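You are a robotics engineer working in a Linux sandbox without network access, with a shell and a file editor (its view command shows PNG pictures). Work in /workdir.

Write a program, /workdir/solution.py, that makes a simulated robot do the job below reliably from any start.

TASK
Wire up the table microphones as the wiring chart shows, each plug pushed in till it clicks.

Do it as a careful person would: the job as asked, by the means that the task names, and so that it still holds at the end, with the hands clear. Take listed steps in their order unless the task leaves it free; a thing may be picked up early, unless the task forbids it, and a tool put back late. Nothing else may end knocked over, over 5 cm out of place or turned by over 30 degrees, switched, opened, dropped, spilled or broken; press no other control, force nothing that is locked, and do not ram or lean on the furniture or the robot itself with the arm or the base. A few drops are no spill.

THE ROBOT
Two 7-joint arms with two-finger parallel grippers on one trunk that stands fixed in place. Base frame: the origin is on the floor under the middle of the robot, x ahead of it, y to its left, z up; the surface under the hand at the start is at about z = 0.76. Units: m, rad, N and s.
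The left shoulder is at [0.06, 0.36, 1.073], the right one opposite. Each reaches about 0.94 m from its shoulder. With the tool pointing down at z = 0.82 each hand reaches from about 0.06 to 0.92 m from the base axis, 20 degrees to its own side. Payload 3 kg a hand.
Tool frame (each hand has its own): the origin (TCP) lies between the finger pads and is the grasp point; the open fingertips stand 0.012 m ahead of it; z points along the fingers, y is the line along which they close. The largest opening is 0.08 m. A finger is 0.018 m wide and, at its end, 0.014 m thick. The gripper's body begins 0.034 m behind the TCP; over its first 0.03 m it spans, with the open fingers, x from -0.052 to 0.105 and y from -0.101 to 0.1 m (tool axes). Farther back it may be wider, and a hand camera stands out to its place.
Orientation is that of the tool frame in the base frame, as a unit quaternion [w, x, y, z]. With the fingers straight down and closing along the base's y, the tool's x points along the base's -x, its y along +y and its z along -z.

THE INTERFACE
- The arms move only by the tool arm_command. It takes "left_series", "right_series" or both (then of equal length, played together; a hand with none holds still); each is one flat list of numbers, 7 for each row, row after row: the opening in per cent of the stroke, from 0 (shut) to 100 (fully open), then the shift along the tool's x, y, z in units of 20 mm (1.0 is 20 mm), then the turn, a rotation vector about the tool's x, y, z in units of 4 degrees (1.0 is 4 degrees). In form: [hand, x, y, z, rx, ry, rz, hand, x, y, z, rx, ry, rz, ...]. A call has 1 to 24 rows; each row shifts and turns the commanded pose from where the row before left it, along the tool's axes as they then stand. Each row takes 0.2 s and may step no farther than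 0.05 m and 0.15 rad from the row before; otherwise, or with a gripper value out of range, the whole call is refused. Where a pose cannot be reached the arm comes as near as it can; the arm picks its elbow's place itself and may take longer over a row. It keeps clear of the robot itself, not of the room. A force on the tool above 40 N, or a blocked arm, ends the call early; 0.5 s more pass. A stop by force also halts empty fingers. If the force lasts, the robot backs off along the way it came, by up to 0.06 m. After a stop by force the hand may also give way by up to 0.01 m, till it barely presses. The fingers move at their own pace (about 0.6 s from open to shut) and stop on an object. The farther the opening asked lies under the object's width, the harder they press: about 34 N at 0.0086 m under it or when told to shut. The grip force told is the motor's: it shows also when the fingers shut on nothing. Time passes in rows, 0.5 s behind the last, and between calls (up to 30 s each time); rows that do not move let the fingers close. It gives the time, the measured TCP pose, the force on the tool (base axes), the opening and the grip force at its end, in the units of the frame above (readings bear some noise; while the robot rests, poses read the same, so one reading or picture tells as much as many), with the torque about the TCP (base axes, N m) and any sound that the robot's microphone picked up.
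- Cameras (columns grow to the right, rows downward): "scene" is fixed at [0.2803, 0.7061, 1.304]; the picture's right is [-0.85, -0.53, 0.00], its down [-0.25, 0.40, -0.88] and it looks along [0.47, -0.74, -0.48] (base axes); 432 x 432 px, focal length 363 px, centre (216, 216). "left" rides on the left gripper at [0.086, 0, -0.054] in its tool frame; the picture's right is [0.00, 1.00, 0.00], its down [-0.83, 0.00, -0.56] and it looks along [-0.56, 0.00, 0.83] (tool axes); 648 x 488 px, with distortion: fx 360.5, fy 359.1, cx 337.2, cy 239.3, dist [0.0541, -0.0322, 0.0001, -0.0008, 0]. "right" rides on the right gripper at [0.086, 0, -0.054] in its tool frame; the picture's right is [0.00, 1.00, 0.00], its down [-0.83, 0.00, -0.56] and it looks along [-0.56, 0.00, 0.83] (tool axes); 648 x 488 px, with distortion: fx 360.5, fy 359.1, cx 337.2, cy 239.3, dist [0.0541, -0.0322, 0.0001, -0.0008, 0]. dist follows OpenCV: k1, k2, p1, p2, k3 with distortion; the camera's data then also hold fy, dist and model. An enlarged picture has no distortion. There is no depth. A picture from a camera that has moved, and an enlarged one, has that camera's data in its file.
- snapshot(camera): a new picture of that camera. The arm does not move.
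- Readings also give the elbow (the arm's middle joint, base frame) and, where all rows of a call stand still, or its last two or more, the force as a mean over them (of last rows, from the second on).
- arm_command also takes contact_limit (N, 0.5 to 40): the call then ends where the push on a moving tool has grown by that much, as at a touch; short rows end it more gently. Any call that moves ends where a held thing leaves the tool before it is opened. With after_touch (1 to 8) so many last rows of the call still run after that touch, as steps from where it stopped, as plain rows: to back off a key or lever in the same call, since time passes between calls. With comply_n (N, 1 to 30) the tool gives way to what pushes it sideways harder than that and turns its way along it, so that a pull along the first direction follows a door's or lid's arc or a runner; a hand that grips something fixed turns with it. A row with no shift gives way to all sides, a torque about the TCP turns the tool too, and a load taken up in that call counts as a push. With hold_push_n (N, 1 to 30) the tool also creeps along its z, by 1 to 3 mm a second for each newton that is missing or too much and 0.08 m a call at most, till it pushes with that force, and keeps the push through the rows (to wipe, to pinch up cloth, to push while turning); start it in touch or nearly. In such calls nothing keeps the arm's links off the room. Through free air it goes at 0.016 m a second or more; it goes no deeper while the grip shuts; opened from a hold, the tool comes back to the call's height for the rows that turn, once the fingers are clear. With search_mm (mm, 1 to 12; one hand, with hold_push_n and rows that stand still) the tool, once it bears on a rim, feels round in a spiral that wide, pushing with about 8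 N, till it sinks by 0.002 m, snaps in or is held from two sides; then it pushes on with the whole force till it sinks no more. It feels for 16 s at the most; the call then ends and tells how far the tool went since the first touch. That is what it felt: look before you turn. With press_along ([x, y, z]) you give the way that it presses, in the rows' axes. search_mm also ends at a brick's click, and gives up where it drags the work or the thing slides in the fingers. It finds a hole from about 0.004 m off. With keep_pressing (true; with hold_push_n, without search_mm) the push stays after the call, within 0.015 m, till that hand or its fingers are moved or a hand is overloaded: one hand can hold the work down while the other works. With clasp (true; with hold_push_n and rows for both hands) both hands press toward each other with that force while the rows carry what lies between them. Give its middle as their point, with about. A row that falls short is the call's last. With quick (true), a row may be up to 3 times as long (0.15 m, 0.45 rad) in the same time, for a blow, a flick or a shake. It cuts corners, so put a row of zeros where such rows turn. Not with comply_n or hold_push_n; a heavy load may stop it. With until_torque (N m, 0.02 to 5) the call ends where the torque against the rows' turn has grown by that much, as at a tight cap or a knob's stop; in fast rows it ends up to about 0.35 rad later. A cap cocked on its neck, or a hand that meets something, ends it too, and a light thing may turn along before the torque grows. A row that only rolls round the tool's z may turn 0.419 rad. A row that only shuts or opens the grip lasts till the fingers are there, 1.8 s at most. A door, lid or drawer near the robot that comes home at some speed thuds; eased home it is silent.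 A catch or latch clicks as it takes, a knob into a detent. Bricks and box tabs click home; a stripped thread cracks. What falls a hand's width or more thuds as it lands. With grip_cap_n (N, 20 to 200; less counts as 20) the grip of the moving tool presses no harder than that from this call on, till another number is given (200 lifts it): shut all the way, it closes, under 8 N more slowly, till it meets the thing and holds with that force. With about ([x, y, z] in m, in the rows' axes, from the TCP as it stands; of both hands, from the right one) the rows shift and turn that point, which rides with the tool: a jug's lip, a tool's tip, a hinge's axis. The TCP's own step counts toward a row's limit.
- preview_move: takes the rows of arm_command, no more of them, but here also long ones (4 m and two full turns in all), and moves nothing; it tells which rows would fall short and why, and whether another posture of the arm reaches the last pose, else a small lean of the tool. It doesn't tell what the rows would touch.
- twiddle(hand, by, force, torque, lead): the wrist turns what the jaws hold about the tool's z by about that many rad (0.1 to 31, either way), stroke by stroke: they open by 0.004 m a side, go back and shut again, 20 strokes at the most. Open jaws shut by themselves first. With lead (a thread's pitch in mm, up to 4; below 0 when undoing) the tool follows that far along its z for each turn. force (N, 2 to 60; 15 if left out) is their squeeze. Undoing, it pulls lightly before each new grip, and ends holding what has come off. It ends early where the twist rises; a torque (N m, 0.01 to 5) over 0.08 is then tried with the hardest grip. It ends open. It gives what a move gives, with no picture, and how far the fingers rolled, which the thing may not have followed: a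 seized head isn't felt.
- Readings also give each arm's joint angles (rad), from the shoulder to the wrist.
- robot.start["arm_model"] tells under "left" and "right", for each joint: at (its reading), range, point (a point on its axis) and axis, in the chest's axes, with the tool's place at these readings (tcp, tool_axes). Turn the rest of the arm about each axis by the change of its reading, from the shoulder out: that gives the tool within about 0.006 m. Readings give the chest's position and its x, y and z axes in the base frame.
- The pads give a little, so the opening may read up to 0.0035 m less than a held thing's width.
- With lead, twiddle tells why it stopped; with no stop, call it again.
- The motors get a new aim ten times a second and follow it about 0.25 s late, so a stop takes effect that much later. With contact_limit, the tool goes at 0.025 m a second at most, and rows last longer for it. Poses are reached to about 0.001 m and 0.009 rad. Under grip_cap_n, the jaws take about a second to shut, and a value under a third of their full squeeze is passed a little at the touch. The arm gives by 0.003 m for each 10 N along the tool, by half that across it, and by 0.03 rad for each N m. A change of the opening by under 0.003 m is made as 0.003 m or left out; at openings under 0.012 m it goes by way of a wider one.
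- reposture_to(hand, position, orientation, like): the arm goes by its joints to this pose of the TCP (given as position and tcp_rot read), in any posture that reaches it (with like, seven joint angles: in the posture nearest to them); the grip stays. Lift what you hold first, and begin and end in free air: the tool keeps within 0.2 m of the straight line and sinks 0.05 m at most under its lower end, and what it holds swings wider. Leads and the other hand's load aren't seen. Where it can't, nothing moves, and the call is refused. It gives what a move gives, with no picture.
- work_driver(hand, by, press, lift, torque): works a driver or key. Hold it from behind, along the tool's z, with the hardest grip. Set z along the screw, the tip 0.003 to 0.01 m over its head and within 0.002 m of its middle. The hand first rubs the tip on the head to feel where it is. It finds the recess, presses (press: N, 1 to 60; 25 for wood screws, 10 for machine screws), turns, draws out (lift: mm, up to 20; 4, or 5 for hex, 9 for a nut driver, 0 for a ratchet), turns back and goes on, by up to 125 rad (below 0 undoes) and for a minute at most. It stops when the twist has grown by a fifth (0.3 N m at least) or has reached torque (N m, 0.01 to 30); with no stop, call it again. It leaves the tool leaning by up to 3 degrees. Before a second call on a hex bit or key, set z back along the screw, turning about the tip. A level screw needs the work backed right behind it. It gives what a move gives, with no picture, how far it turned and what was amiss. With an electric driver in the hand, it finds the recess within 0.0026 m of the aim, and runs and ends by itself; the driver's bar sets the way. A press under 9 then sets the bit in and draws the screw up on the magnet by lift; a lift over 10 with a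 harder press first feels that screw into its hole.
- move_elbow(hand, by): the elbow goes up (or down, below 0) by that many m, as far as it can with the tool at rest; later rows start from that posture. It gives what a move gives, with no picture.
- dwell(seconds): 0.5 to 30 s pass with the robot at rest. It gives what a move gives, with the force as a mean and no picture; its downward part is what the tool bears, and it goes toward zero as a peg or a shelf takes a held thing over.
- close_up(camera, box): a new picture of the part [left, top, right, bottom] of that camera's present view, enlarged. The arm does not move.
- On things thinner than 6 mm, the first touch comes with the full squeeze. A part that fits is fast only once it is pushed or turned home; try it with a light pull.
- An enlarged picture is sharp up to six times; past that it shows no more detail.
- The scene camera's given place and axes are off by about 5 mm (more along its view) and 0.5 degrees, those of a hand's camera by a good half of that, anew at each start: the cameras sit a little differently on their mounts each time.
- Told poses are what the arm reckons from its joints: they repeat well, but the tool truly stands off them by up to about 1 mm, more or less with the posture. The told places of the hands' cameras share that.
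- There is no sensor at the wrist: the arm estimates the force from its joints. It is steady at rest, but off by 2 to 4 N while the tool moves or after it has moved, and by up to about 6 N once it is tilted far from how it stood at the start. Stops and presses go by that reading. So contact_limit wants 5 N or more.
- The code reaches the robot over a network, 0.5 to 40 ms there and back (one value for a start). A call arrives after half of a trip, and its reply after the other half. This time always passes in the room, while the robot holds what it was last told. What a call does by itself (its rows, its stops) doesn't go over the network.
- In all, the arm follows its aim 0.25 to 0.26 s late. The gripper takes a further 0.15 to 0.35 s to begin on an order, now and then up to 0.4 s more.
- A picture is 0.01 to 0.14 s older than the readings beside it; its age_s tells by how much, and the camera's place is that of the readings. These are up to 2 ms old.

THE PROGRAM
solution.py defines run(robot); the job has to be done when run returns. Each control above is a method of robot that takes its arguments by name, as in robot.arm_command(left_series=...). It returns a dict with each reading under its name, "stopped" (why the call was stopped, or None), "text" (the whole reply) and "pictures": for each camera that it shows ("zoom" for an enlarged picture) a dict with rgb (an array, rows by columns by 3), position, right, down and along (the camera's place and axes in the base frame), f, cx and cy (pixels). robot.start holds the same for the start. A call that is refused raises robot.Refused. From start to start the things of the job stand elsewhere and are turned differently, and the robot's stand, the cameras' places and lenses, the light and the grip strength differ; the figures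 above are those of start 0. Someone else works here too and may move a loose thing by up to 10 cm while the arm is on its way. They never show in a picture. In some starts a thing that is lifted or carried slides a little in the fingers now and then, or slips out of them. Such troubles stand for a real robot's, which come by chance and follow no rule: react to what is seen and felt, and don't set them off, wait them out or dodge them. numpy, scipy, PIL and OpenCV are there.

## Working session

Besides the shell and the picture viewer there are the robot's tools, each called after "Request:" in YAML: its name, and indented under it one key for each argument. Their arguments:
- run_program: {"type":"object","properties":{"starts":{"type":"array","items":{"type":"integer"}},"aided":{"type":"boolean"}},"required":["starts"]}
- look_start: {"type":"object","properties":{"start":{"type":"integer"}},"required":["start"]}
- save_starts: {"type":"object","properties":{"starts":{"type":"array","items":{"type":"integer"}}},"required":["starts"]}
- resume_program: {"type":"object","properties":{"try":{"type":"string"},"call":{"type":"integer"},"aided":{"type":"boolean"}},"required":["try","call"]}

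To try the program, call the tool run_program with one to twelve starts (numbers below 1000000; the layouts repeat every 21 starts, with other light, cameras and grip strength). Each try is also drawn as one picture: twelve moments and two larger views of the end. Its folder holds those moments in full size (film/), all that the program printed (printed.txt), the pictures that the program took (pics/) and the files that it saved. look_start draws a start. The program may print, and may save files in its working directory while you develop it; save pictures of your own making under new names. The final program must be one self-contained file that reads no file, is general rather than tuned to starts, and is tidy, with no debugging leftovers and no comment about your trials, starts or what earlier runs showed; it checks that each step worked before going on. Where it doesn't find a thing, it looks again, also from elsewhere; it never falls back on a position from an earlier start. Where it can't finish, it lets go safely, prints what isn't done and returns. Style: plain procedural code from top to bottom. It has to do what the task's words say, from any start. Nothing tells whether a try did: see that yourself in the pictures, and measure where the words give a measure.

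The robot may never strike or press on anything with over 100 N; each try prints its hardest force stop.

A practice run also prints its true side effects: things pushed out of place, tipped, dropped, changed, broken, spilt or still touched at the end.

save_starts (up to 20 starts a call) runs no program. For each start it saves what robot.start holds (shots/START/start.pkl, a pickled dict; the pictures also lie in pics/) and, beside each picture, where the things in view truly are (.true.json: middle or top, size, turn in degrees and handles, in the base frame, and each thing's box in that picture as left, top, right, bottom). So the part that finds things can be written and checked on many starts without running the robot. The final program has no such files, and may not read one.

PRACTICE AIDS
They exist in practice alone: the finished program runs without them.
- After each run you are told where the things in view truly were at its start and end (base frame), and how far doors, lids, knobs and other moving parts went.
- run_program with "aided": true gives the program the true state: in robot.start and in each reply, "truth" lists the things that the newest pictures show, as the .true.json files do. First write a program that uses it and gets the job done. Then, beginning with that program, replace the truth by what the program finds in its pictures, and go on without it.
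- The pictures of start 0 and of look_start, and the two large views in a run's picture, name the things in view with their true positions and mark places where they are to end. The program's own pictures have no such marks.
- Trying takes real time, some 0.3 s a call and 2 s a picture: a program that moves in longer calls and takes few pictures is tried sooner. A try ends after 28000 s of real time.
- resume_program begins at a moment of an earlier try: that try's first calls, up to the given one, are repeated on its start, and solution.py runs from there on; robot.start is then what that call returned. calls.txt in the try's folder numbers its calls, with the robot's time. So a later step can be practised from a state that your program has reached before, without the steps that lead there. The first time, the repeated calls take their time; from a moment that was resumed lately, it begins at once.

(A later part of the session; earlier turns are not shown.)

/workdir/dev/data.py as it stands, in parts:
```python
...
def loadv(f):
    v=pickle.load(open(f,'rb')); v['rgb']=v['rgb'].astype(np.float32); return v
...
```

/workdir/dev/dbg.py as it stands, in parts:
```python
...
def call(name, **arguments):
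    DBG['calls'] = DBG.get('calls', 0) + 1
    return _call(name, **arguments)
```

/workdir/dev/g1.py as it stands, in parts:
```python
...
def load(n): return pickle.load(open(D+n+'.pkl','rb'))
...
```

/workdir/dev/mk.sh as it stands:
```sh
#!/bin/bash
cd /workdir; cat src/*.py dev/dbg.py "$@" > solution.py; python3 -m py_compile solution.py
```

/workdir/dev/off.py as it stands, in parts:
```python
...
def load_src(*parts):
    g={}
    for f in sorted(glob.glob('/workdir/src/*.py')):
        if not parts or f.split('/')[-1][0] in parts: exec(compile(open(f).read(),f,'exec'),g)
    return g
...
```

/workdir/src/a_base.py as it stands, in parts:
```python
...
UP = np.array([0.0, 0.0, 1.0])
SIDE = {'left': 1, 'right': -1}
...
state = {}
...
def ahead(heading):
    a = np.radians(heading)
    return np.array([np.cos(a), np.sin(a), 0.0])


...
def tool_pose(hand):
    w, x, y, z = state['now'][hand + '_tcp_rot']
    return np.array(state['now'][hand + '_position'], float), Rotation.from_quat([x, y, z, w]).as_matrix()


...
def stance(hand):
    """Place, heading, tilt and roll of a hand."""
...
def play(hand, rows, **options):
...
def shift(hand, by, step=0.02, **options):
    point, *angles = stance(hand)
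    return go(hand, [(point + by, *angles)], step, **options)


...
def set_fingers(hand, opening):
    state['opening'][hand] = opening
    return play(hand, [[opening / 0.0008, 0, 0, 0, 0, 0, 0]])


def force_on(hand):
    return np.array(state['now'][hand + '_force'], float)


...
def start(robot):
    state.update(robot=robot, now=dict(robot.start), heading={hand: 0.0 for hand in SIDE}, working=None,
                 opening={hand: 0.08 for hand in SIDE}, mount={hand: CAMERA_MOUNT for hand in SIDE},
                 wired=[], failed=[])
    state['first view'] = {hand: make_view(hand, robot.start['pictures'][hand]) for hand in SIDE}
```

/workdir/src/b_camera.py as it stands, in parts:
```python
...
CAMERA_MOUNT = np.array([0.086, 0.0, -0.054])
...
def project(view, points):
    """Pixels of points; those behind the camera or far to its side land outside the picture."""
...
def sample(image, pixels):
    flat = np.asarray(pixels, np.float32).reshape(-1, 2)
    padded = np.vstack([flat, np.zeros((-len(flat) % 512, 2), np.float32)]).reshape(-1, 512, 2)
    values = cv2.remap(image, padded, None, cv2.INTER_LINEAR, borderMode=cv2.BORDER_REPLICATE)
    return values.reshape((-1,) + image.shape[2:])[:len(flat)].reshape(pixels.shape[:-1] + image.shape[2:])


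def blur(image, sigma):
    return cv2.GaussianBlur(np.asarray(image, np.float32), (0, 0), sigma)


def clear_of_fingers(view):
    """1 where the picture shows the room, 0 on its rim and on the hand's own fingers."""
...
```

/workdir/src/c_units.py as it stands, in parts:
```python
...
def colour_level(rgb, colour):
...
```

```bash
cd /workdir && grep -n "c1[0-3][0-9]\]" runs/026_start28/log.txt | cut -c1-260 | head -50; ls runs/026_start28 | head -30
```

```text
32:[128|25|c102]   gripped 0.0152 [0.414, 0.391, 14.6] [[0.578, -0.296, 0.78], 94.6, 19.9, -0.145] [1.2, 0.3, -0.6]
33:[129|26|c104]   carry way 0 0.0245
34:[138|27|c110]    stopped right stopped in row 10 (right hand): the force on the tool changed by as much as was asked; the commanded pose now lies on the row's line, as far along as  [[0.776, -0.147, 0.798], -0.152, 19.9, -0.206]
35:[138|27|c110]    touch [5.6, -0.5, 0.1] [4.1, 0.5, -1.6] 
36:[145|28|c115]   side right fit 0.498 [-0.32, -1.3, 0.0] room -0.0024
37:[151|28|c122]      1 [-14.9, 13.6, -0.2] [56.2, 13.6, 30.5] [1.4, -0.8, 9.1] 2.3 
38:[152|28|c123]      2 [-12.7, 13.8, 0.1] [55.3, 13.7, 30.5] [1.1, -0.6, 7.9] 5.4 
39:[153|28|c124]      3 [-11.5, 14.1, -0.4] [53.3, 13.8, 30.5] [0.1, -0.3, 9.7] 5.9 
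40:[154|28|c125]      4 [-10.1, 14.1, -0.5] [51.0, 13.6, 30.6] [-1.7, -0.9, 9.5] 7.2 
41:[156|28|c126]      5 [-9.0, 14.3, -0.5] [48.7, 13.9, 30.5] [-2.9, -1.3, 10.4] 7.7 
42:[157|28|c127]      6 [-8.0, 14.5, -0.7] [46.5, 14.3, 30.5] [-5.1, -1.0, 9.6] 8.3 
43:[158|28|c128]      7 [-4.9, 15.2, 0.4] [43.9, 14.8, 30.6] [-4.4, 0.2, 9.7] 3.2 SNAP
44:[159|28|c129]    stopped right stopped in row 2 (right hand): the force on the tool passed its limit at 40 N (the readings are from after the stop); the commanded pose is now the me [[0.794, -0.133, 0.808], 89.4, -0.0023, -31.5]
45:[168|32|c137] SCAN ['seat 1 OUT', 'seat 2 IN'] ['seat 1 OUT'] [[4, 32]]
46:[168|32|c137]  step plug_up cost 0.429 [[[0.605, -0.377], -104.5], [[0.788, -0.147], -0.141], 'seat 2 IN', 'right', [20, 0, 0.005, 0.0055, 0.0]] of [0.4, inf]
47:[173|33|c139]   socket seat 2 IN right moved [0.153, 0.202] turned 0.0
calls.txt
film
film.png
log.txt
pics
printed.txt
solution.py
v001_unit.pkl
v002_unit.pkl
v003_unit.pkl
v004_unit.pkl
v005_over.pkl
v006_over.pkl
v007_over.pkl
v008_socket.pkl
v009_hover.pkl
v010_lifted.pkl
v011_before.pkl
v012_side.pkl
v013_after.pkl
v014_over.pkl
v015_over.pkl
v016_over.pkl
v017_socket.pkl
v018_hover.pkl
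v019_lifted.pkl
v020_before.pkl
v021_over.pkl
v022_over.pkl
v023_over.pkl
```

```bash
cd /workdir && cat dev/p11.py; cat > dev/p12.py <<'E'
def run(robot):
    state.update(robot=robot, now=dict(robot.start), heading={'left':0.0,'right':90.0}, working=None, opening={'left':0.08,'right':robot.start['right_opening']}, mount={hand: CAMERA_MOUNT for hand in SIDE}, wired=[], failed=[])
    hand='right'
    def rep(tag, r):
        print(tag, r.get('stopped'), np.round(stance(hand)[0],4), np.round(stance(hand)[1:],1), force_on(hand), state['now']['right_ft_torque'], state['now']['right_opening'], state['now']['right_grasp_force'], state['now']['right_joint angles'])
    rep('start', robot.start)
    print(robot.start['text'])
    o = robot.start['right_opening']
    r = set_fingers(hand, o+0.006); rep('open', r)
    call('close_up', camera='scene', box=[150,100,330,280])
    for k in range(6):
        r = shift(hand, 0.002*UP, 0.002); rep(k, r)
        if r['stopped']: print(r['text'])
E
dev/mk.sh dev/p12.py
```

```text
def run(robot):
    start(robot)
    for v in survey_units(): dbg_keep(v, 'unit')
    dbg(state['units'] is not None)
    for h, ys in (('left', (0.33, 0.11)), ('right', (-0.11, -0.33, -0.55))):
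        take_turn(h)
        for y in ys:
            travel(h, V(0.655, y, 1.0), 0, -18); dbg_look(h, 'over'); dbg(stance(h))
```

Request:
resume_program:
  try: "026_start28"
  call: 128

```text
start 28: the program ran to its end; ended at 166 s after 8 calls; force stops 0; side effects: none; picture: runs/027_start28/film.png
truly, at the start (base frame, m): red audio lead middle [0.599, 0.041, 0.763]; red audio plug middle [0.589, 0.206, 0.766], turned 4.0 degrees; red audio plug middle [0.61, -0.123, 0.766], turned -176.0 degrees; white usb lead middle [0.656, 0.06, 0.763]; white usb plug middle [0.651, 0.222, 0.766], turned 2.0 degrees; white usb plug middle [0.66, -0.103, 0.766], turned -178.0 degrees; blue network lead middle [0.712, 0.038, 0.763]; blue network plug middle [0.69, 0.202, 0.766], turned 7.0 degrees; blue network plug middle [0.733, -0.125, 0.766], turned -173.0 degrees; blue network lead middle [0.591, -0.454, 0.763]; blue network plug middle [0.577, -0.29, 0.766], turned 5.0 degrees; blue network plug middle [0.605, -0.618, 0.766], turned -175.0 degrees; blue network lead middle [0.659, -0.47, 0.763]; blue network plug middle [0.657, -0.306, 0.766], turned 1.0 degrees; blue network plug middle [0.661, -0.635, 0.766], turned -179.0 degrees; blue network lead middle [0.691, -0.393, 0.763]
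truly, at the end (base frame, m): red audio lead middle [0.599, 0.041, 0.763]; red audio plug middle [0.589, 0.206, 0.766], turned 4.0 degrees; red audio plug middle [0.61, -0.123, 0.766], turned -176.0 degrees; white usb lead middle [0.659, 0.058, 0.763]; white usb plug middle [0.652, 0.219, 0.766], turned 9.0 degrees; white usb plug middle [0.661, -0.105, 0.766], turned -178.0 degrees; blue network lead middle [0.705, -0.044, 0.775]; blue network plug middle [0.799, 0.012, 0.784], turned -80.0 degrees; blue network plug middle [0.789, -0.084, 0.784], turned -87.0 degrees; blue network lead middle [0.67, -0.232, 0.769]; blue network plug middle [0.789, -0.148, 0.784], turned -90.0 degrees; blue network plug middle [0.657, -0.306, 0.766], turned 1.0 degrees; blue network lead middle [0.691, -0.393, 0.763]; blue network plug middle [0.681, -0.228, 0.766], turned 4.0 degrees; seat one microphone middle [0.913, -0.115, 0.921], turned -90.0 degrees; seat two microphone middle [0.878, -0.269, 0.921], turned -89.0 degrees
start None [ 0.7931 -0.1318  0.8098] [ 89.4   0.2 -31.8] [-4.4  0.2  9.7] [-0.05, -0.03, -0.3] 0.0575 3.4 [0.574, 0.922, -0.3, 1.627, 0.045, 0.108, -1.154]
t: 158.5
left_position: [0.3582, 0.3579, 0.9797]
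left_tcp_rot: [0.002, -0.002, 1.0, 0.001]
left_force: [0.8, 2.1, 0.7]
left_ft_torque: [-0.07, 0.17, -0.1]
left_opening: 0.0283
left_grasp_force: 0.1
left_joint angles: [0.316, -0.723, -0.356, 2.95, -0.302, 0.902, 0.237]
left_elbow: [-0.0746, 0.434, 1.3608]
right_position: [0.7931, -0.1318, 0.8098]
right_tcp_rot: [0.194, -0.677, 0.683, -0.194]
right_force: [-4.4, 0.2, 9.7]
right_ft_torque: [-0.05, -0.03, -0.3]
right_opening: 0.0575
right_grasp_force: 3.4
right_joint angles: [0.574, 0.922, -0.3, 1.627, 0.045, 0.108, -1.154]
right_elbow: [0.3252, -0.218, 1.201]
right joints allow a turn about the tool's z of: [4.014, -3.316]
chest position: [-0.0005, 0.0001, 1.0729]
chest axes: [[1.0, 0.0, 0.0004], [0.0, 1.0, -0.0001], [-0.0004, 0.0001, 1.0]]
heard: snap
open None [ 0.7925 -0.132   0.8099] [ 89.3   0.2 -31.8] [ 1.2 -0.9  1.1] [0.04, 0.07, -0.17] 0.0637 0.1 [0.578, 0.92, -0.304, 1.632, 0.044, 0.106, -1.15]
0 None [ 0.7942 -0.1328  0.8078] [ 90.    0.  -31.8] [-2.1 -1.1  4.3] [0.09, -0.21, -0.16] 0.0637 0.1 [0.565, 0.925, -0.295, 1.623, 0.038, 0.105, -1.161]
1 None [ 0.7944 -0.1329  0.808 ] [ 90.    0.1 -31.6] [-0.5 -0.3  1.6] [0.1, -0.12, -0.12] 0.0637 0.7 [0.564, 0.923, -0.291, 1.621, 0.037, 0.11, -1.162]
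2 None [ 0.7945 -0.1339  0.8088] [ 90.   -0.2 -31.4] [ 1.3  0.4 -0.8] [-0.08, 0.06, -0.22] 0.0637 0.0 [0.562, 0.922, -0.291, 1.621, 0.037, 0.117, -1.162]
3 None [ 0.7949 -0.1337  0.8115] [ 89.9  -0.1 -31.4] [ 0.9 -1.  -0.2] [0.04, 0.03, -0.19] 0.0637 0.1 [0.564, 0.916, -0.291, 1.623, 0.037, 0.12, -1.162]
4 None [ 0.7946 -0.1337  0.8133] [ 89.9  -0.1 -31.4] [ 1.6 -0.2  0. ] [0.0, 0.07, -0.21] 0.0637 0.0 [0.564, 0.911, -0.293, 1.627, 0.035, 0.122, -1.164]
5 None [ 0.7946 -0.1338  0.8157] [ 89.9  -0.1 -31.4] [ 0.6 -0.5 -0.6] [-0.03, -0.05, -0.28] 0.0637 0.0 [0.564, 0.906, -0.293, 1.63, 0.035, 0.124, -1.164]
```

```bash
cd /workdir && python3 - <<'E'
import pickle,glob
s=pickle.load(open(sorted(glob.glob('shots/*/start.pkl'))[0],'rb'))
for j in s['arm_model']['right']['joints'] if 'joints' in s['arm_model']['right'] else s['arm_model']['right'].items(): print(j)
E
grep -h -B3 "passed its limit" runs/026_*/log.txt | cut -c1-330 | sed 's/(right hand): the force on the tool passed its limit at 40 N (the readings are from after the stop); the commanded pose is now the me//' | head -70
```

```text
('at', [0.18692, -0.15429, 0.08971, 2.14134, 0.01501, 1.15384, 0.26965])
('range', [[-2.86234, 2.86234], [-1.72788, 1.72788], [-2.86234, 2.86234], [0.10472, 3.03687], [-2.86234, 2.86234], [-0.57596, 3.12414], [-3.64774, 2.07694]])
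('point', [[0.06, -0.36, 0.0], [0.06, -0.36, 0.0], [0.0123, -0.369, 0.3122], [0.0907, -0.3467, 0.3249], [0.461, -0.243, 0.2448], [0.461, -0.243, 0.2448], [0.5458, -0.2196, 0.1379]])
('axis', [[0.0, 0.0, 1.0], [-0.1859, 0.9826, 0.0], [-0.151, -0.0286, 0.9881], [-0.2722, 0.9621, -0.0138], [0.8814, 0.2436, -0.4048], [-0.2664, 0.9639, -0.0001], [0.0001, 0.0, -1.0]])
('slides', [False, False, False, False, False, False, False])
('tcp', [0.5458, -0.2196, 0.0379])
('tool_axes', [[-1.0, -0.0001, -0.0001], [-0.0001, 1.0, 0.0], [0.0001, 0.0, -1.0]])
[305|79|c255]      5 [-9.3, 15.6, -0.9] [48.3, 15.6, 30.4] [-3.9, -1.6, 11.4] 9.4 
[307|79|c256]      6 [-8.6, 16.1, -1.2] [45.7, 16.1, 30.3] [-7.0, -1.6, 12.1] 10.4 
[308|79|c257]      7 [-7.4, 16.4, -1.2] [43.2, 16.4, 30.4] [-5.7, -1.7, 11.8] 9.3 
[309|79|c258]    stopped right stopped in row 2  [[0.791, -0.08, 0.809], 90.0, 0.0, -33.0]
--
[325|81|c274]      5 [-10.7, 14.1, -1.2] [48.1, 14.6, 30.5] [-4.0, -1.9, 13.9] 12.6 
[326|81|c275]      6 [-9.3, 14.9, -0.1] [43.8, 15.0, 30.5] [-9.6, -3.3, 15.4] 14.8 
[328|81|c276]      7 [-8.6, 14.9, -1.3] [43.1, 15.3, 30.4] [-10.4, -3.2, 15.1] 14.9 
[328|81|c277]    stopped right stopped in row 2  [[0.797, -0.082, 0.808], 90.3, -0.0175, -33.1]
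--
[509|108|c429]      9 [4.1, 13.9, -2.0] [46.0, 13.9, 30.4] [10.9, -0.8, 18.0] 9.3 
[510|108|c430]      10 [6.7, 13.8, -1.9] [44.8, 14.0, 30.5] [12.3, -1.4, 19.9] 10.0 
[512|108|c431]      11 [8.6, 13.9, -2.1] [42.6, 14.1, 30.3] [9.8, -2.9, 18.8] 9.2 
[512|108|c432]    stopped right stopped in row 1  [[0.809, -0.231, 0.805], 92.1, 0.044, -43.5]
--
[740|180|c623]      5 [-9.7, 15.2, -0.9] [47.5, 14.9, 30.5] [-4.3, -0.8, 10.8] 8.2 
[742|180|c624]      6 [-9.0, 15.4, -1.1] [45.3, 15.1, 30.4] [-8.8, -0.2, 11.9] 9.8 
[743|180|c625]      7 [-8.1, 15.2, -1.2] [42.8, 15.0, 30.5] [-8.7, -1.5, 11.6] 10.6 
[744|180|c626]    stopped right stopped in row 2  [[0.787, -0.394, 0.81], 84.8, -0.0142, -33.8]
--
[156|28|c126]      5 [-9.0, 14.3, -0.5] [48.7, 13.9, 30.5] [-2.9, -1.3, 10.4] 7.7 
[157|28|c127]      6 [-8.0, 14.5, -0.7] [46.5, 14.3, 30.5] [-5.1, -1.0, 9.6] 8.3 
[158|28|c128]      7 [-4.9, 15.2, 0.4] [43.9, 14.8, 30.6] [-4.4, 0.2, 9.7] 3.2 SNAP
[159|28|c129]    stopped right stopped in row 2  [[0.794, -0.133, 0.808], 89.4, -0.0023, -31.5]
--
[876|185|c691]      push -2.7 -19.6 False
[876|185|c692]      push 0.321 -16.7 False
[877|185|c693]      push 1.9 -19.0 False
[878|185|c694]    stopped left stopped in row 2 (left hand): the force on the tool passed its limit at 40 N (the readings are from after the stop); the commanded pose is now the mea [[0.793, 0.097, 0.8], 8.3, 29.7, 1.2]
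--
[244|62|c173]      4 [-10.1, -14.2, -0.8] [51.2, -13.9, 30.2] [-6.8, -5.0, 11.4] 8.0 
[245|62|c174]      5 [-8.0, -14.1, -0.4] [48.9, -14.0, 30.2] [-7.9, -4.3, 11.2] 8.2 
[247|62|c175]      6 [-6.2, -14.1, -0.6] [46.9, -14.1, 30.2] [-8.5, -5.2, 13.1] 7.7 SNAP
[248|62|c176]    stopped right stopped in row 3  [[0.793, -0.043, 0.808], 86.5, 0.276, -30.2]
--
[299|71|c214]      4 [-9.6, 14.2, -1.3] [51.3, 13.6, 30.2] [-1.9, 2.2, 10.9] 9.3 
[300|71|c215]      5 [-7.8, 13.9, -0.9] [48.6, 13.4, 30.1] [-2.1, 1.8, 11.0] 7.9 
[301|71|c216]      6 [-6.4, 13.3, -1.5] [47.1, 13.1, 30.0] [-4.5, 3.6, 12.8] 10.1 SNAP
[302|71|c217]    stopped left stopped in row 2 (left hand): the force on the tool passed its limit at 40 N (the readings are from after the stop); the commanded pose is now the mea [[0.795, 0.066, 0.807], 88.7, -0.146, -30.7]
--
[479|103|c366]      4 [-10.4, 14.4, -0.7] [50.5, 14.2, 30.3] [-4.8, 0.2, 10.0] 7.3 
[481|103|c367]      5 [-9.4, 14.3, -0.9] [47.9, 14.4, 30.2] [-9.5, -0.5, 11.6] 10.4 
[482|103|c368]      6 [-8.6, 14.4, -0.9] [44.9, 14.3, 30.2] [-12.4, -0.2, 13.2] 11.5 
[482|103|c369]    stopped right stopped in row 2  [[0.786, -0.24, 0.81], 89.5, -0.031, -31.0]
```

```bash
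cd /workdir && cat > dev/p12.py <<'E'
def run(robot):
    state.update(robot=robot, now=dict(robot.start), heading={'left':0.0,'right':90.0}, working=None, opening={'left':0.08,'right':robot.start['right_opening']}, mount={hand: CAMERA_MOUNT for hand in SIDE}, wired=[], failed=[])
    hand='right'
    def rep(tag, r):
        print(tag, r.get('stopped'), np.round(stance(hand)[0],4), np.round(stance(hand)[1:],1), force_on(hand), state['now']['right_ft_torque'], state['now']['right_opening'], state['now']['right_grasp_force'], state['now']['right_joint angles'])
    call('close_up', camera='scene', box=[150,100,330,280])
    state['opening'][hand]=0.0643
    r = shift(hand, 0.004*UP, 0.002); rep('lift', r)
    print(r['text'])
    call('close_up', camera='scene', box=[150,100,330,280])
E
dev/mk.sh dev/p12.py
```

```text
(no output)
```

Request:
resume_program:
  try: "026_start28"
  call: 128

```text
start 28: the program ran to its end; ended at 159 s after 3 calls; force stops 1, the hardest at 40 N; side effects: mic seat1 is still touched; picture: runs/028_start28/film.png
truly, at the start (base frame, m): red audio lead middle [0.599, 0.041, 0.763]; red audio plug middle [0.589, 0.206, 0.766], turned 4.0 degrees; red audio plug middle [0.61, -0.123, 0.766], turned -176.0 degrees; white usb lead middle [0.656, 0.06, 0.763]; white usb plug middle [0.651, 0.222, 0.766], turned 2.0 degrees; white usb plug middle [0.66, -0.103, 0.766], turned -178.0 degrees; blue network lead middle [0.712, 0.038, 0.763]; blue network plug middle [0.69, 0.202, 0.766], turned 7.0 degrees; blue network plug middle [0.733, -0.125, 0.766], turned -173.0 degrees; blue network lead middle [0.591, -0.454, 0.763]; blue network plug middle [0.577, -0.29, 0.766], turned 5.0 degrees; blue network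 plug middle [0.605, -0.618, 0.766], turned -175.0 degrees; blue network lead middle [0.659, -0.47, 0.763]; blue network plug middle [0.657, -0.306, 0.766], turned 1.0 degrees; blue network plug middle [0.661, -0.635, 0.766], turned -179.0 degrees; blue network lead middle [0.691, -0.393, 0.763]
truly, at the end (base frame, m): red audio lead middle [0.599, 0.041, 0.763]; red audio plug middle [0.589, 0.206, 0.766], turned 4.0 degrees; red audio plug middle [0.61, -0.123, 0.766], turned -176.0 degrees; white usb lead middle [0.659, 0.058, 0.763]; white usb plug middle [0.652, 0.219, 0.766], turned 9.0 degrees; white usb plug middle [0.661, -0.105, 0.766], turned -178.0 degrees; blue network lead middle [0.705, -0.044, 0.775]; blue network plug middle [0.799, 0.012, 0.784], turned -80.0 degrees; blue network plug middle [0.789, -0.084, 0.784], turned -87.0 degrees; blue network lead middle [0.67, -0.232, 0.769]; blue network plug middle [0.789, -0.147, 0.784], turned -90.0 degrees; blue network plug middle [0.657, -0.306, 0.766], turned 1.0 degrees; blue network lead middle [0.691, -0.393, 0.763]; blue network plug middle [0.681, -0.228, 0.766], turned 4.0 degrees; seat one microphone middle [0.913, -0.115, 0.921], turned -90.0 degrees; seat two microphone middle [0.878, -0.269, 0.921], turned -89.0 degrees
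lift stopped in row 1 (right hand): the force on the tool passed its limit at 40 N (the readings are from after the stop); the commanded pose is now the measured one [ 0.7936 -0.1333  0.8077] [ 89.4  -0.  -31.5] [ 2.8 -1.   3.6] [0.04, 0.14, -0.09] 0.0649 0.9 [0.574, 0.923, -0.302, 1.625, 0.044, 0.113, -1.154]
t: 159.3
left_position: [0.3586, 0.3578, 0.9796]
left_tcp_rot: [0.002, -0.002, 1.0, 0.001]
left_force: [-0.5, 1.8, 0.4]
left_ft_torque: [-0.07, 0.01, 0.09]
left_opening: 0.0283
left_grasp_force: 0.1
left_joint angles: [0.316, -0.723, -0.356, 2.95, -0.302, 0.902, 0.237]
left_elbow: [-0.0746, 0.434, 1.3608]
right_position: [0.7936, -0.1333, 0.8077]
right_tcp_rot: [0.191, -0.677, 0.684, -0.193]
right_force: [2.8, -1.0, 3.6]
right_ft_torque: [0.04, 0.14, -0.09]
right_opening: 0.0649
right_grasp_force: 0.9
right_joint angles: [0.574, 0.923, -0.302, 1.625, 0.044, 0.113, -1.154]
right_elbow: [0.3252, -0.218, 1.201]
right joints allow a turn about the tool's z of: [4.014, -3.316]
chest position: [-0.0001, 0.0, 1.0729]
chest axes: [[1.0, 0.0, 0.0], [0.0, 1.0, 0.0], [0.0, 0.0, 1.0]]
stops so far: 1, the hardest at 40 N
stopped in row 1 (right hand): the force on the tool passed its limit at 40 N (the readings are from after the stop); the commanded pose is now the measured one
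```

```bash
cd /workdir && cat > dev/p12.py <<'E'
def run(robot):
    state.update(robot=robot, now=dict(robot.start), heading={'left':0.0,'right':90.0}, working=None, opening={'left':0.08,'right':robot.start['right_opening']}, mount={hand: CAMERA_MOUNT for hand in SIDE}, wired=[], failed=[])
    hand='right'
    def rep(tag, r):
        print(tag, r.get('stopped'), np.round(stance(hand)[0],4), np.round(stance(hand)[1:],1), force_on(hand), state['now']['right_opening'], state['now']['right_grasp_force'], [l for l in r['text'].split('\n') if 'mean' in l and 'left' not in l])
    rep('start', robot.start)
    o = robot.start['right_opening']/0.0008
    still=[o,0,0,0,0,0,0]
    rep('still', play(hand,[still]*3))
    rep('tiny+still', play(hand,[[o,0,0,0.002,0,0,0]]+[still]*3))
    rep('tiny+still', play(hand,[[o,0,0,0.002,0,0,0]]+[still]*8))
    rep('tiny', play(hand,[[o,0,0,0.002,0,0,0]]))
    rep('dwell', call('dwell', seconds=2))
    for k in range(5):
        up = tool_pose(hand)[1].T @ UP * 0.1
        rep('up2', play(hand,[[o,*up,0,0,0]]+[still]*3))
E
dev/mk.sh dev/p12.py
```

```text
(no output)
```

Request:
resume_program:
  try: "026_start28"
  call: 123

```text
start 28: the program ran to its end; ended at 168 s after 10 calls; force stops 0; side effects: none; picture: runs/029_start28/film.png
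truly, at the start (base frame, m): red audio lead middle [0.599, 0.041, 0.763]; red audio plug middle [0.589, 0.206, 0.766], turned 4.0 degrees; red audio plug middle [0.61, -0.123, 0.766], turned -176.0 degrees; white usb lead middle [0.656, 0.06, 0.763]; white usb plug middle [0.651, 0.222, 0.766], turned 2.0 degrees; white usb plug middle [0.66, -0.103, 0.766], turned -178.0 degrees; blue network lead middle [0.712, 0.038, 0.763]; blue network plug middle [0.69, 0.202, 0.766], turned 7.0 degrees; blue network plug middle [0.733, -0.125, 0.766], turned -173.0 degrees; blue network lead middle [0.591, -0.454, 0.763]; blue network plug middle [0.577, -0.29, 0.766], turned 5.0 degrees; blue network plug middle [0.605, -0.618, 0.766], turned -175.0 degrees; blue network lead middle [0.659, -0.47, 0.763]; blue network plug middle [0.657, -0.306, 0.766], turned 1.0 degrees; blue network plug middle [0.661, -0.635, 0.766], turned -179.0 degrees; blue network lead middle [0.691, -0.393, 0.763]
truly, at the end (base frame, m): red audio lead middle [0.599, 0.041, 0.763]; red audio plug middle [0.589, 0.206, 0.766], turned 4.0 degrees; red audio plug middle [0.61, -0.123, 0.766], turned -176.0 degrees; white usb lead middle [0.659, 0.058, 0.763]; white usb plug middle [0.652, 0.219, 0.766], turned 9.0 degrees; white usb plug middle [0.661, -0.105, 0.766], turned -178.0 degrees; blue network lead middle [0.705, -0.043, 0.775]; blue network plug middle [0.799, 0.012, 0.784], turned -80.0 degrees; blue network plug middle [0.788, -0.083, 0.784], turned -88.0 degrees; blue network lead middle [0.663, -0.233, 0.769]; blue network plug middle [0.782, -0.148, 0.785], turned -86.0 degrees; blue network plug middle [0.657, -0.306, 0.766], turned 1.0 degrees; blue network lead middle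 [0.691, -0.393, 0.763]; blue network plug middle [0.681, -0.228, 0.766], turned 4.0 degrees; seat one microphone middle [0.912, -0.116, 0.921], turned -91.0 degrees; seat two microphone middle [0.878, -0.269, 0.921], turned -89.0 degrees
start None [ 0.7962 -0.1332  0.8105] [ 89.7   0.1 -24.1] [ 1.1 -0.6  7.9] 0.0745 5.6 []
still None [ 0.7962 -0.1332  0.8105] [ 89.7   0.1 -24.1] [ 1.2 -0.6  8. ] 0.0745 5.2 ['right_mean force: [1.18, -0.62, 7.96]']
tiny+still None [ 0.7962 -0.1332  0.8105] [ 89.7   0.1 -24.1] [ 1.2 -0.6  7.9] 0.0745 5.2 ['right_mean force: [1.21, -0.62, 7.98]']
tiny+still None [ 0.7962 -0.1332  0.8105] [ 89.7   0.1 -24.1] [ 1.2 -0.7  7.9] 0.0745 5.4 ['right_mean force: [1.21, -0.64, 7.94]']
tiny None [ 0.7962 -0.1332  0.8105] [ 89.7   0.1 -24.1] [ 1.2 -0.5  8. ] 0.0745 4.9 ['right_mean force: [1.2, -0.62, 7.95]']
dwell None [ 0.7962 -0.1332  0.8105] [ 89.7   0.1 -24.1] [ 1.2 -0.7  7.9] 0.0745 5.9 ['right_mean force: [1.25, -0.64, 7.97]']
up2 None [ 0.7962 -0.1332  0.8106] [ 89.7   0.1 -24. ] [2.4 0.2 6.3] 0.0743 4.6 ['right_mean force: [2.46, 0.22, 6.27]']
up2 None [ 0.7957 -0.1333  0.8109] [ 89.8   0.  -23.8] [ 1.4 -0.9  2.4] 0.0734 1.5 ['right_mean force: [1.81, -0.73, 2.41]']
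up2 None [ 0.7953 -0.1334  0.811 ] [ 89.9   0.  -23.5] [ 2.7 -0.6  0.5] 0.0729 0.9 ['right_mean force: [2.71, -0.68, 0.4]']
up2 None [ 0.795  -0.1336  0.8119] [ 89.9  -0.2 -23.3] [-0.2 -0.9  0.9] 0.0757 0.0 ['right_mean force: [0.21, -1.1, 0.27]']
up2 None [ 0.7951 -0.1336  0.8133] [ 89.9  -0.2 -23.3] [ 1.5 -0.3  1.2] 0.0757 0.1 ['right_mean force: [1.47, -0.21, 1.14]']
```

```bash
cd /workdir
cat dev/t_held.py dev/off.py dev/sh.py; python3 dev/t_held.py 026_start32 2>&1 | tail -30; python3 dev/sh.py 026_start32 'before' 4 0.6
```

```text
import sys; sys.path.insert(0,'/workdir/dev')
from data import *
g=load_src('a','b','c','d')
for r in sorted(glob.glob(f'/workdir/runs/{sys.argv[1]}')):
  for f in sorted(glob.glob(r+'/v*_before.pkl')):
    v=loadv(f); T=true_plugs(g,v['truth']); h=v['held']; p,A=v['tool']; est=p+A@h['middle']; H=g['heading_of'](A[:,1])-90
    if not T: continue
    t=min(T,key=lambda t:np.linalg.norm(t['place']-est)); M=g['level_axes'](H)
    if np.linalg.norm(t['place']-est)>0.02: continue
    U=[u for u in v['truth'] if 'plug' not in u['name'] and 'lead' not in u['name']]
    un=min(v['units'].values(),key=lambda u:np.linalg.norm(u['place']-est))
    tu=min(U,key=lambda u:np.linalg.norm((np.array(u['centre'])-un['place'])[:2]-[.06,0])) if U else None
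    print(f[18:-11],h['colour'][0],round(h['tilt']),np.round(1000*(t['place']-est)@M,1),'yaw',round(g['wrap'](t['heading']-H)),'tilt',t['tilt'],'|',tu and (tu['name'][:12],np.round(1000*(np.array(tu['centre'])-un['place'])@M)[:2],round(g['wrap'](tu['yaw']-un['heading']),1)))
import sys,glob,pickle,time
def load_src(*parts):
    g={}
    for f in sorted(glob.glob('/workdir/src/*.py')):
        if not parts or f.split('/')[-1][0] in parts: exec(compile(open(f).read(),f,'exec'),g)
    return g
def L(run,name): return pickle.load(open(f'/workdir/runs/{run}/{name}.pkl','rb'))
def sheet(ims,cols,out='/workdir/v/a.png',scale=1):
    import numpy as np,cv2
    ims=[cv2.cvtColor(i,cv2.COLOR_GRAY2RGB) if i.ndim==2 else i for i in ims]
    h=max(i.shape[0] for i in ims); w=max(i.shape[1] for i in ims)
    M=np.zeros((h*((len(ims)+cols-1)//cols),w*cols,3),np.uint8)
    for k,i in enumerate(ims): M[k//cols*h:k//cols*h+i.shape[0],k%cols*w:k%cols*w+i.shape[1]]=i
    if scale!=1: M=cv2.resize(M,None,fx=scale,fy=scale,interpolation=cv2.INTER_AREA if scale<1 else cv2.INTER_CUBIC)
    cv2.imwrite(out,M[:,:,::-1])
def views_of(g,run,names):
    out=[]
    for n in names:
        p=L(run,n); hand='left' if 'left' in n else 'right'
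        g['state'].setdefault('mount',{h:g['CAMERA_MOUNT'] for h in ('left','right')})
        g['state']['now']=p['now']; v=g['make_view'](hand,p); v['name']=n; v['truth']=p['now'].get('truth'); v['told']=p['position']; out.append(v)
    return out
import sys; sys.path.insert(0,'/workdir/dev')
from off import *
import numpy as np, cv2, os, re
run=sys.argv[1]; pat=sys.argv[2]; cols=int(sys.argv[3]); sc=float(sys.argv[4])
ims=[]
for r in sorted(glob.glob(f'/workdir/runs/{run}')):
  for f in sorted(glob.glob(f'{r}/v*.pkl')):
    n=os.path.basename(f)[:-4]
    if re.search(pat,n):
        v=pickle.load(open(f,'rb')); im=np.ascontiguousarray(v['rgb'][::-1,::-1]); cv2.putText(im,f"{os.path.basename(r)} {n} t{v['t']:.0f}",(4,480),0,0.6,(0,255,0),2); ims.append(im)
sheet(ims,cols,scale=sc)
start32/v016 b 30 [ 1.3 -0.2 -0. ] yaw 0 tilt 90 | None
start32/v061 b 20 [ 0.   0.1 -0.5] yaw 0 tilt 90 | None
start32/v070 b 20 [-0.3 -0.2 -0.3] yaw 0 tilt 90 | None
start32/v102 b 20 [0.6 0.5 0.4] yaw 1 tilt 90 | None
start32/v113 b 19 [ 0.2 -0.5 -0. ] yaw 1 tilt 90 | None
start32/v142 w 30 [ 0.5  0.  -0.1] yaw 0 tilt 90 | None
start32/v149 w 30 [ 3.7 -0.3  2.3] yaw 0 tilt 102 | None
start32/v161 w 30 [ 1.3 -0.2 -0.1] yaw 1 tilt 90 | None
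start32/v168 w 21 [-0.4  0.3  0.5] yaw 0 tilt 91 | None
start32/v187 r 30 [ 3.6  0.  -0.7] yaw 1 tilt 90 | None
start32/v194 r 20 [-2.3  0.5  0.3] yaw -1 tilt 91 | None
```

View /workdir/v/a.png

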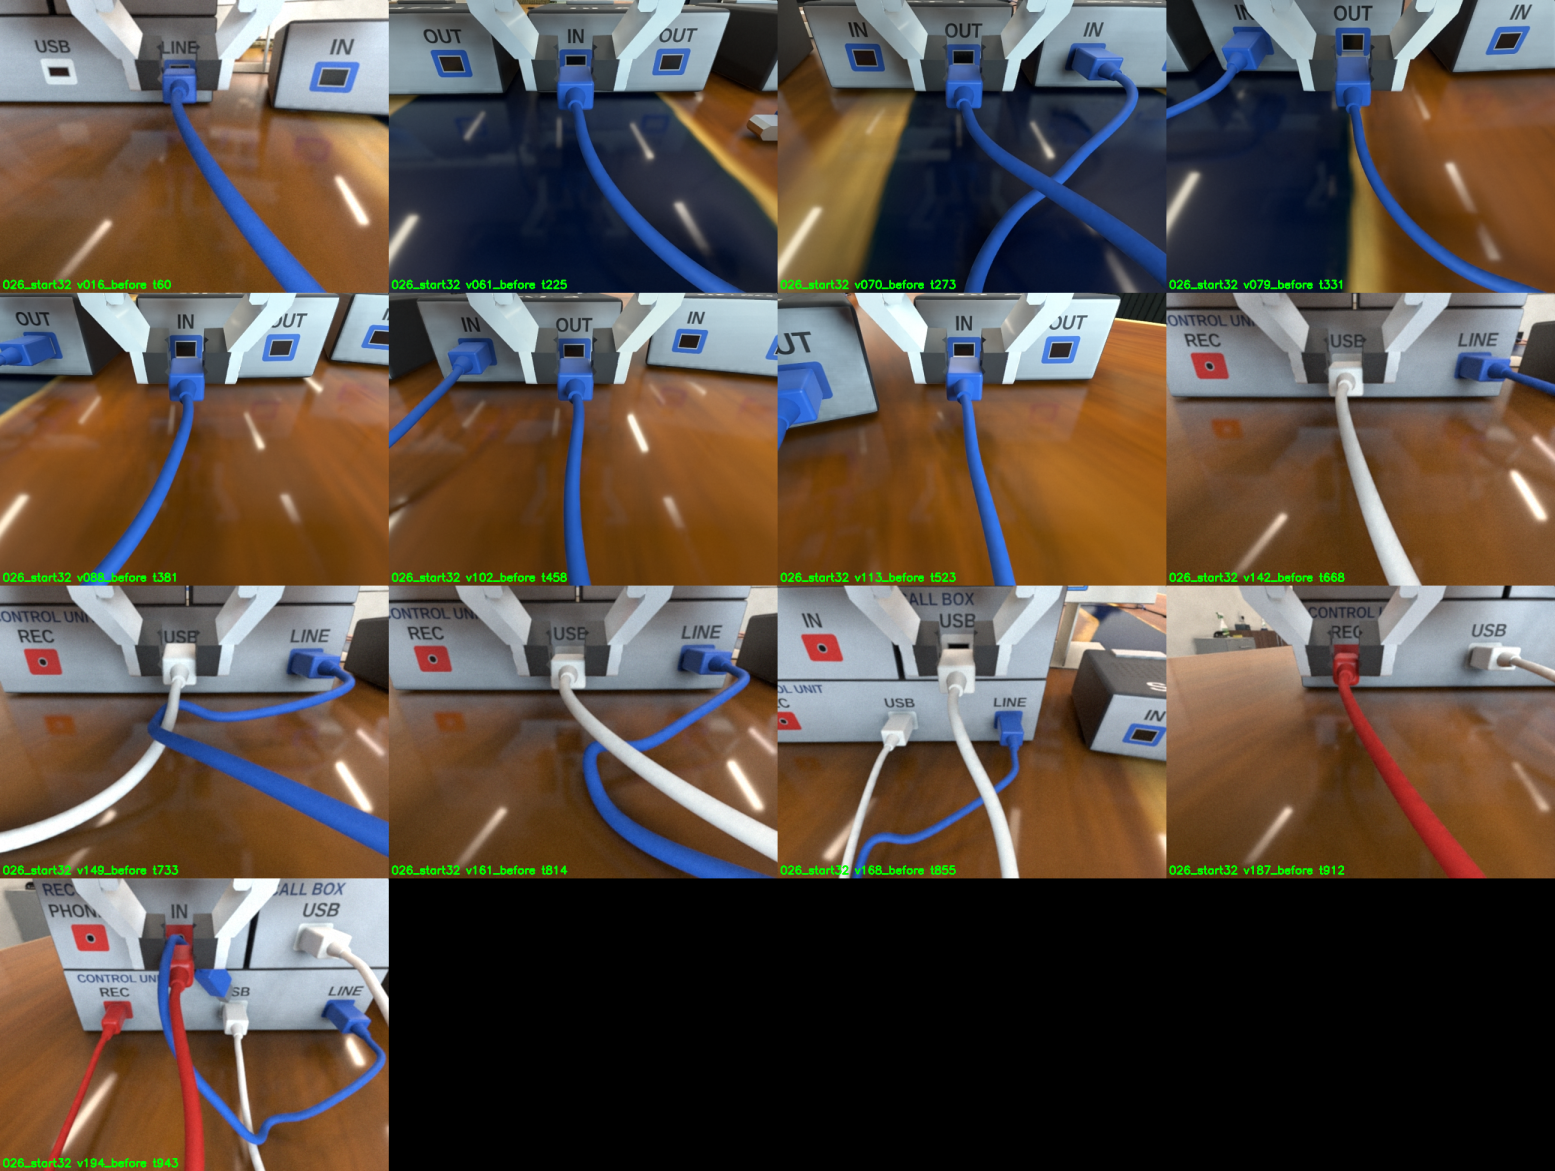

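```bash
cd /workdir && cat dev/data.py | head -40; cat > dev/t_face.py <<'E'
import sys; sys.path.insert(0,'/workdir/dev')
from data import *
g=load_src('a','b','c','d')
exec('''
def face2(view, unit):
    turn, back, left = np.meshgrid(np.arange(-15, 15.1, 0.25), np.arange(-0.012, 0.0121, 0.0004),
                                   np.linspace(-0.45, 0.45, 40) * unit['size'][1], indexing='ij')
    heading = np.radians(unit['heading'] + turn)
    edge = (unit['place'] + back[..., None] * ahead(unit['heading'])
            + left[..., None] * np.stack([-np.sin(heading), np.cos(heading), 0 * heading], -1))
    level = np.log(blur(colour_level(view['rgb'], 'white'), 1.0) + 20)
    above, below = project(view, edge + 0.001 * UP), project(view, edge - 0.001 * UP)
    step = np.clip(sample(level, above) - sample(level, below), 0, 1) * sample(clear_of_fingers(view), below)
    s=step.mean(-1); w=np.maximum(s-0.9*s.max(),0)
    return (turn[...,0]*w).sum()/w.sum(), 1000*(back[...,0]*w).sum()/w.sum(), s.max()
''',g)
for r in sorted(glob.glob(f'/workdir/runs/{sys.argv[1]}')):
  for f in sorted(glob.glob(r+'/v*_before.pkl')):
    v=loadv(f); h=v['held']; p,A=v['tool']; est=p+A@h['middle']
    un,so=min(((u,s) for u in v['units'].values() for s in u['sockets']),key=lambda x:np.linalg.norm(g['socket_place'](*x)-est-[.05,0,0]))
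    if 'seat' not in so: continue
    n=int(f.split('/')[-1][1:4]); v0=loadv(glob.glob(r+f'/v{n-3:03d}_*.pkl')[0])
    print(f[18:-11],so,np.round(g['face2'](v0,un),2),np.round(g['face2'](v,un),2))
E
python3 dev/t_face.py '026_*'
```

```text
import sys,os; sys.path.insert(0,'/workdir/dev')
from off import *
import numpy as np, cv2
def loadv(f):
    v=pickle.load(open(f,'rb')); v['rgb']=v['rgb'].astype(np.float32); return v
def true_plugs(g,truth):
    out=[]; k=-1
    for t in truth or []:
        if 'lead' in t['name']: k+=1
        elif 'plug' in t['name']:
            c=t['name'].split()[0]; h=t['yaw']+90
            out.append({'colour':c,'heading':h,'tilt':t['tilt'],'lead':k,'place':np.array(t['centre'])-g['ahead'](h)*(g['TIP_LENGTH'][c]-g['BOOT_LENGTH'])/2})
    return out
def layout(g,s):
    f=f'/workdir/dev/cache/l{s}.pkl'
    if not os.path.exists(f):
        os.makedirs('/workdir/dev/cache',exist_ok=True)
        if s<10:
            import t_units; V=t_units.prep(s); gg=t_units.g
            units=gg['find_units']([v for n,v in V.items() if n[0]=='u' or 'right' in n]); over=[v for n,v in V.items() if n[0]=='o']; allv=list(V.values())
        else:
            allv=[loadv(x) for x in sorted(glob.glob(f'/workdir/runs/025_start{s}/v*.pkl'))]; over=allv[4:]; units=allv[-1]['units']; gg=g
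        if units:
            for u in units.values(): gg['fit_unit'](u,allv)
        plugs=[]
        for v in over:
            for p in true_plugs(g,v['truth']):
                if not any(np.linalg.norm(p['place']-q['place'])<0.004 for q in plugs): plugs.append(p)
        pickle.dump((over,units,plugs),open(f,'wb'))
    return pickle.load(open(f,'rb'))
start24/v011 seat 1 IN [-0.06  4.85  0.91] [0.23 7.07 0.37]
start24/v078 seat 1 OUT [-0.63  5.73  0.79] [-4.63 11.44  0.32]
start24/v094 seat 2 IN [-0.05  5.46  1.  ] [2.6  7.3  0.32]
start24/v103 seat 2 OUT [-0.88  5.76  0.83] [-3.01  9.71  0.39]
start24/v170 seat 4 IN [0.99 5.6  1.  ] [4.88 8.92 0.39]
start24/v179 seat 3 OUT [0.92 4.41 1.  ] [-1.92  8.47  0.39]
start28/v011 seat 1 IN [0.03 5.41 0.9 ] [-0.08  7.93  0.3 ]
start28/v027 seat 1 OUT [-0.15  5.76  0.65] [-1.18 10.3   0.31]
start28/v036 seat 2 IN [-0.25  5.61  0.91] [0.47 9.57 0.37]
start28/v050 seat 3 IN [-0.21  5.24  0.97] [1.69 9.33 0.38]
start28/v074 seat 2 OUT [0.21 5.37 0.8 ] [-1.49  9.52  0.37]
start28/v111 seat 4 IN [0.41 5.65 1.  ] [1.97 9.66 0.38]
start32/v061 seat 2 IN [0.49 5.52 0.99] [2.26 9.28 0.38]
start32/v070 seat 1 OUT [0.85 4.87 0.94] [ 0.33 10.47  0.39]
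start32/v079 seat 2 OUT [-0.39  5.71  0.83] [-0.63  7.77  0.27]
start32/v088 seat 3 IN [1.35 6.02 1.  ] [2.06 9.78 0.37]
start32/v102 seat 3 OUT [1.43 4.31 0.81] [1.49 8.84 0.39]
start32/v113 seat 4 IN [1.09 5.53 1.  ] [3.7  7.19 0.38]
```

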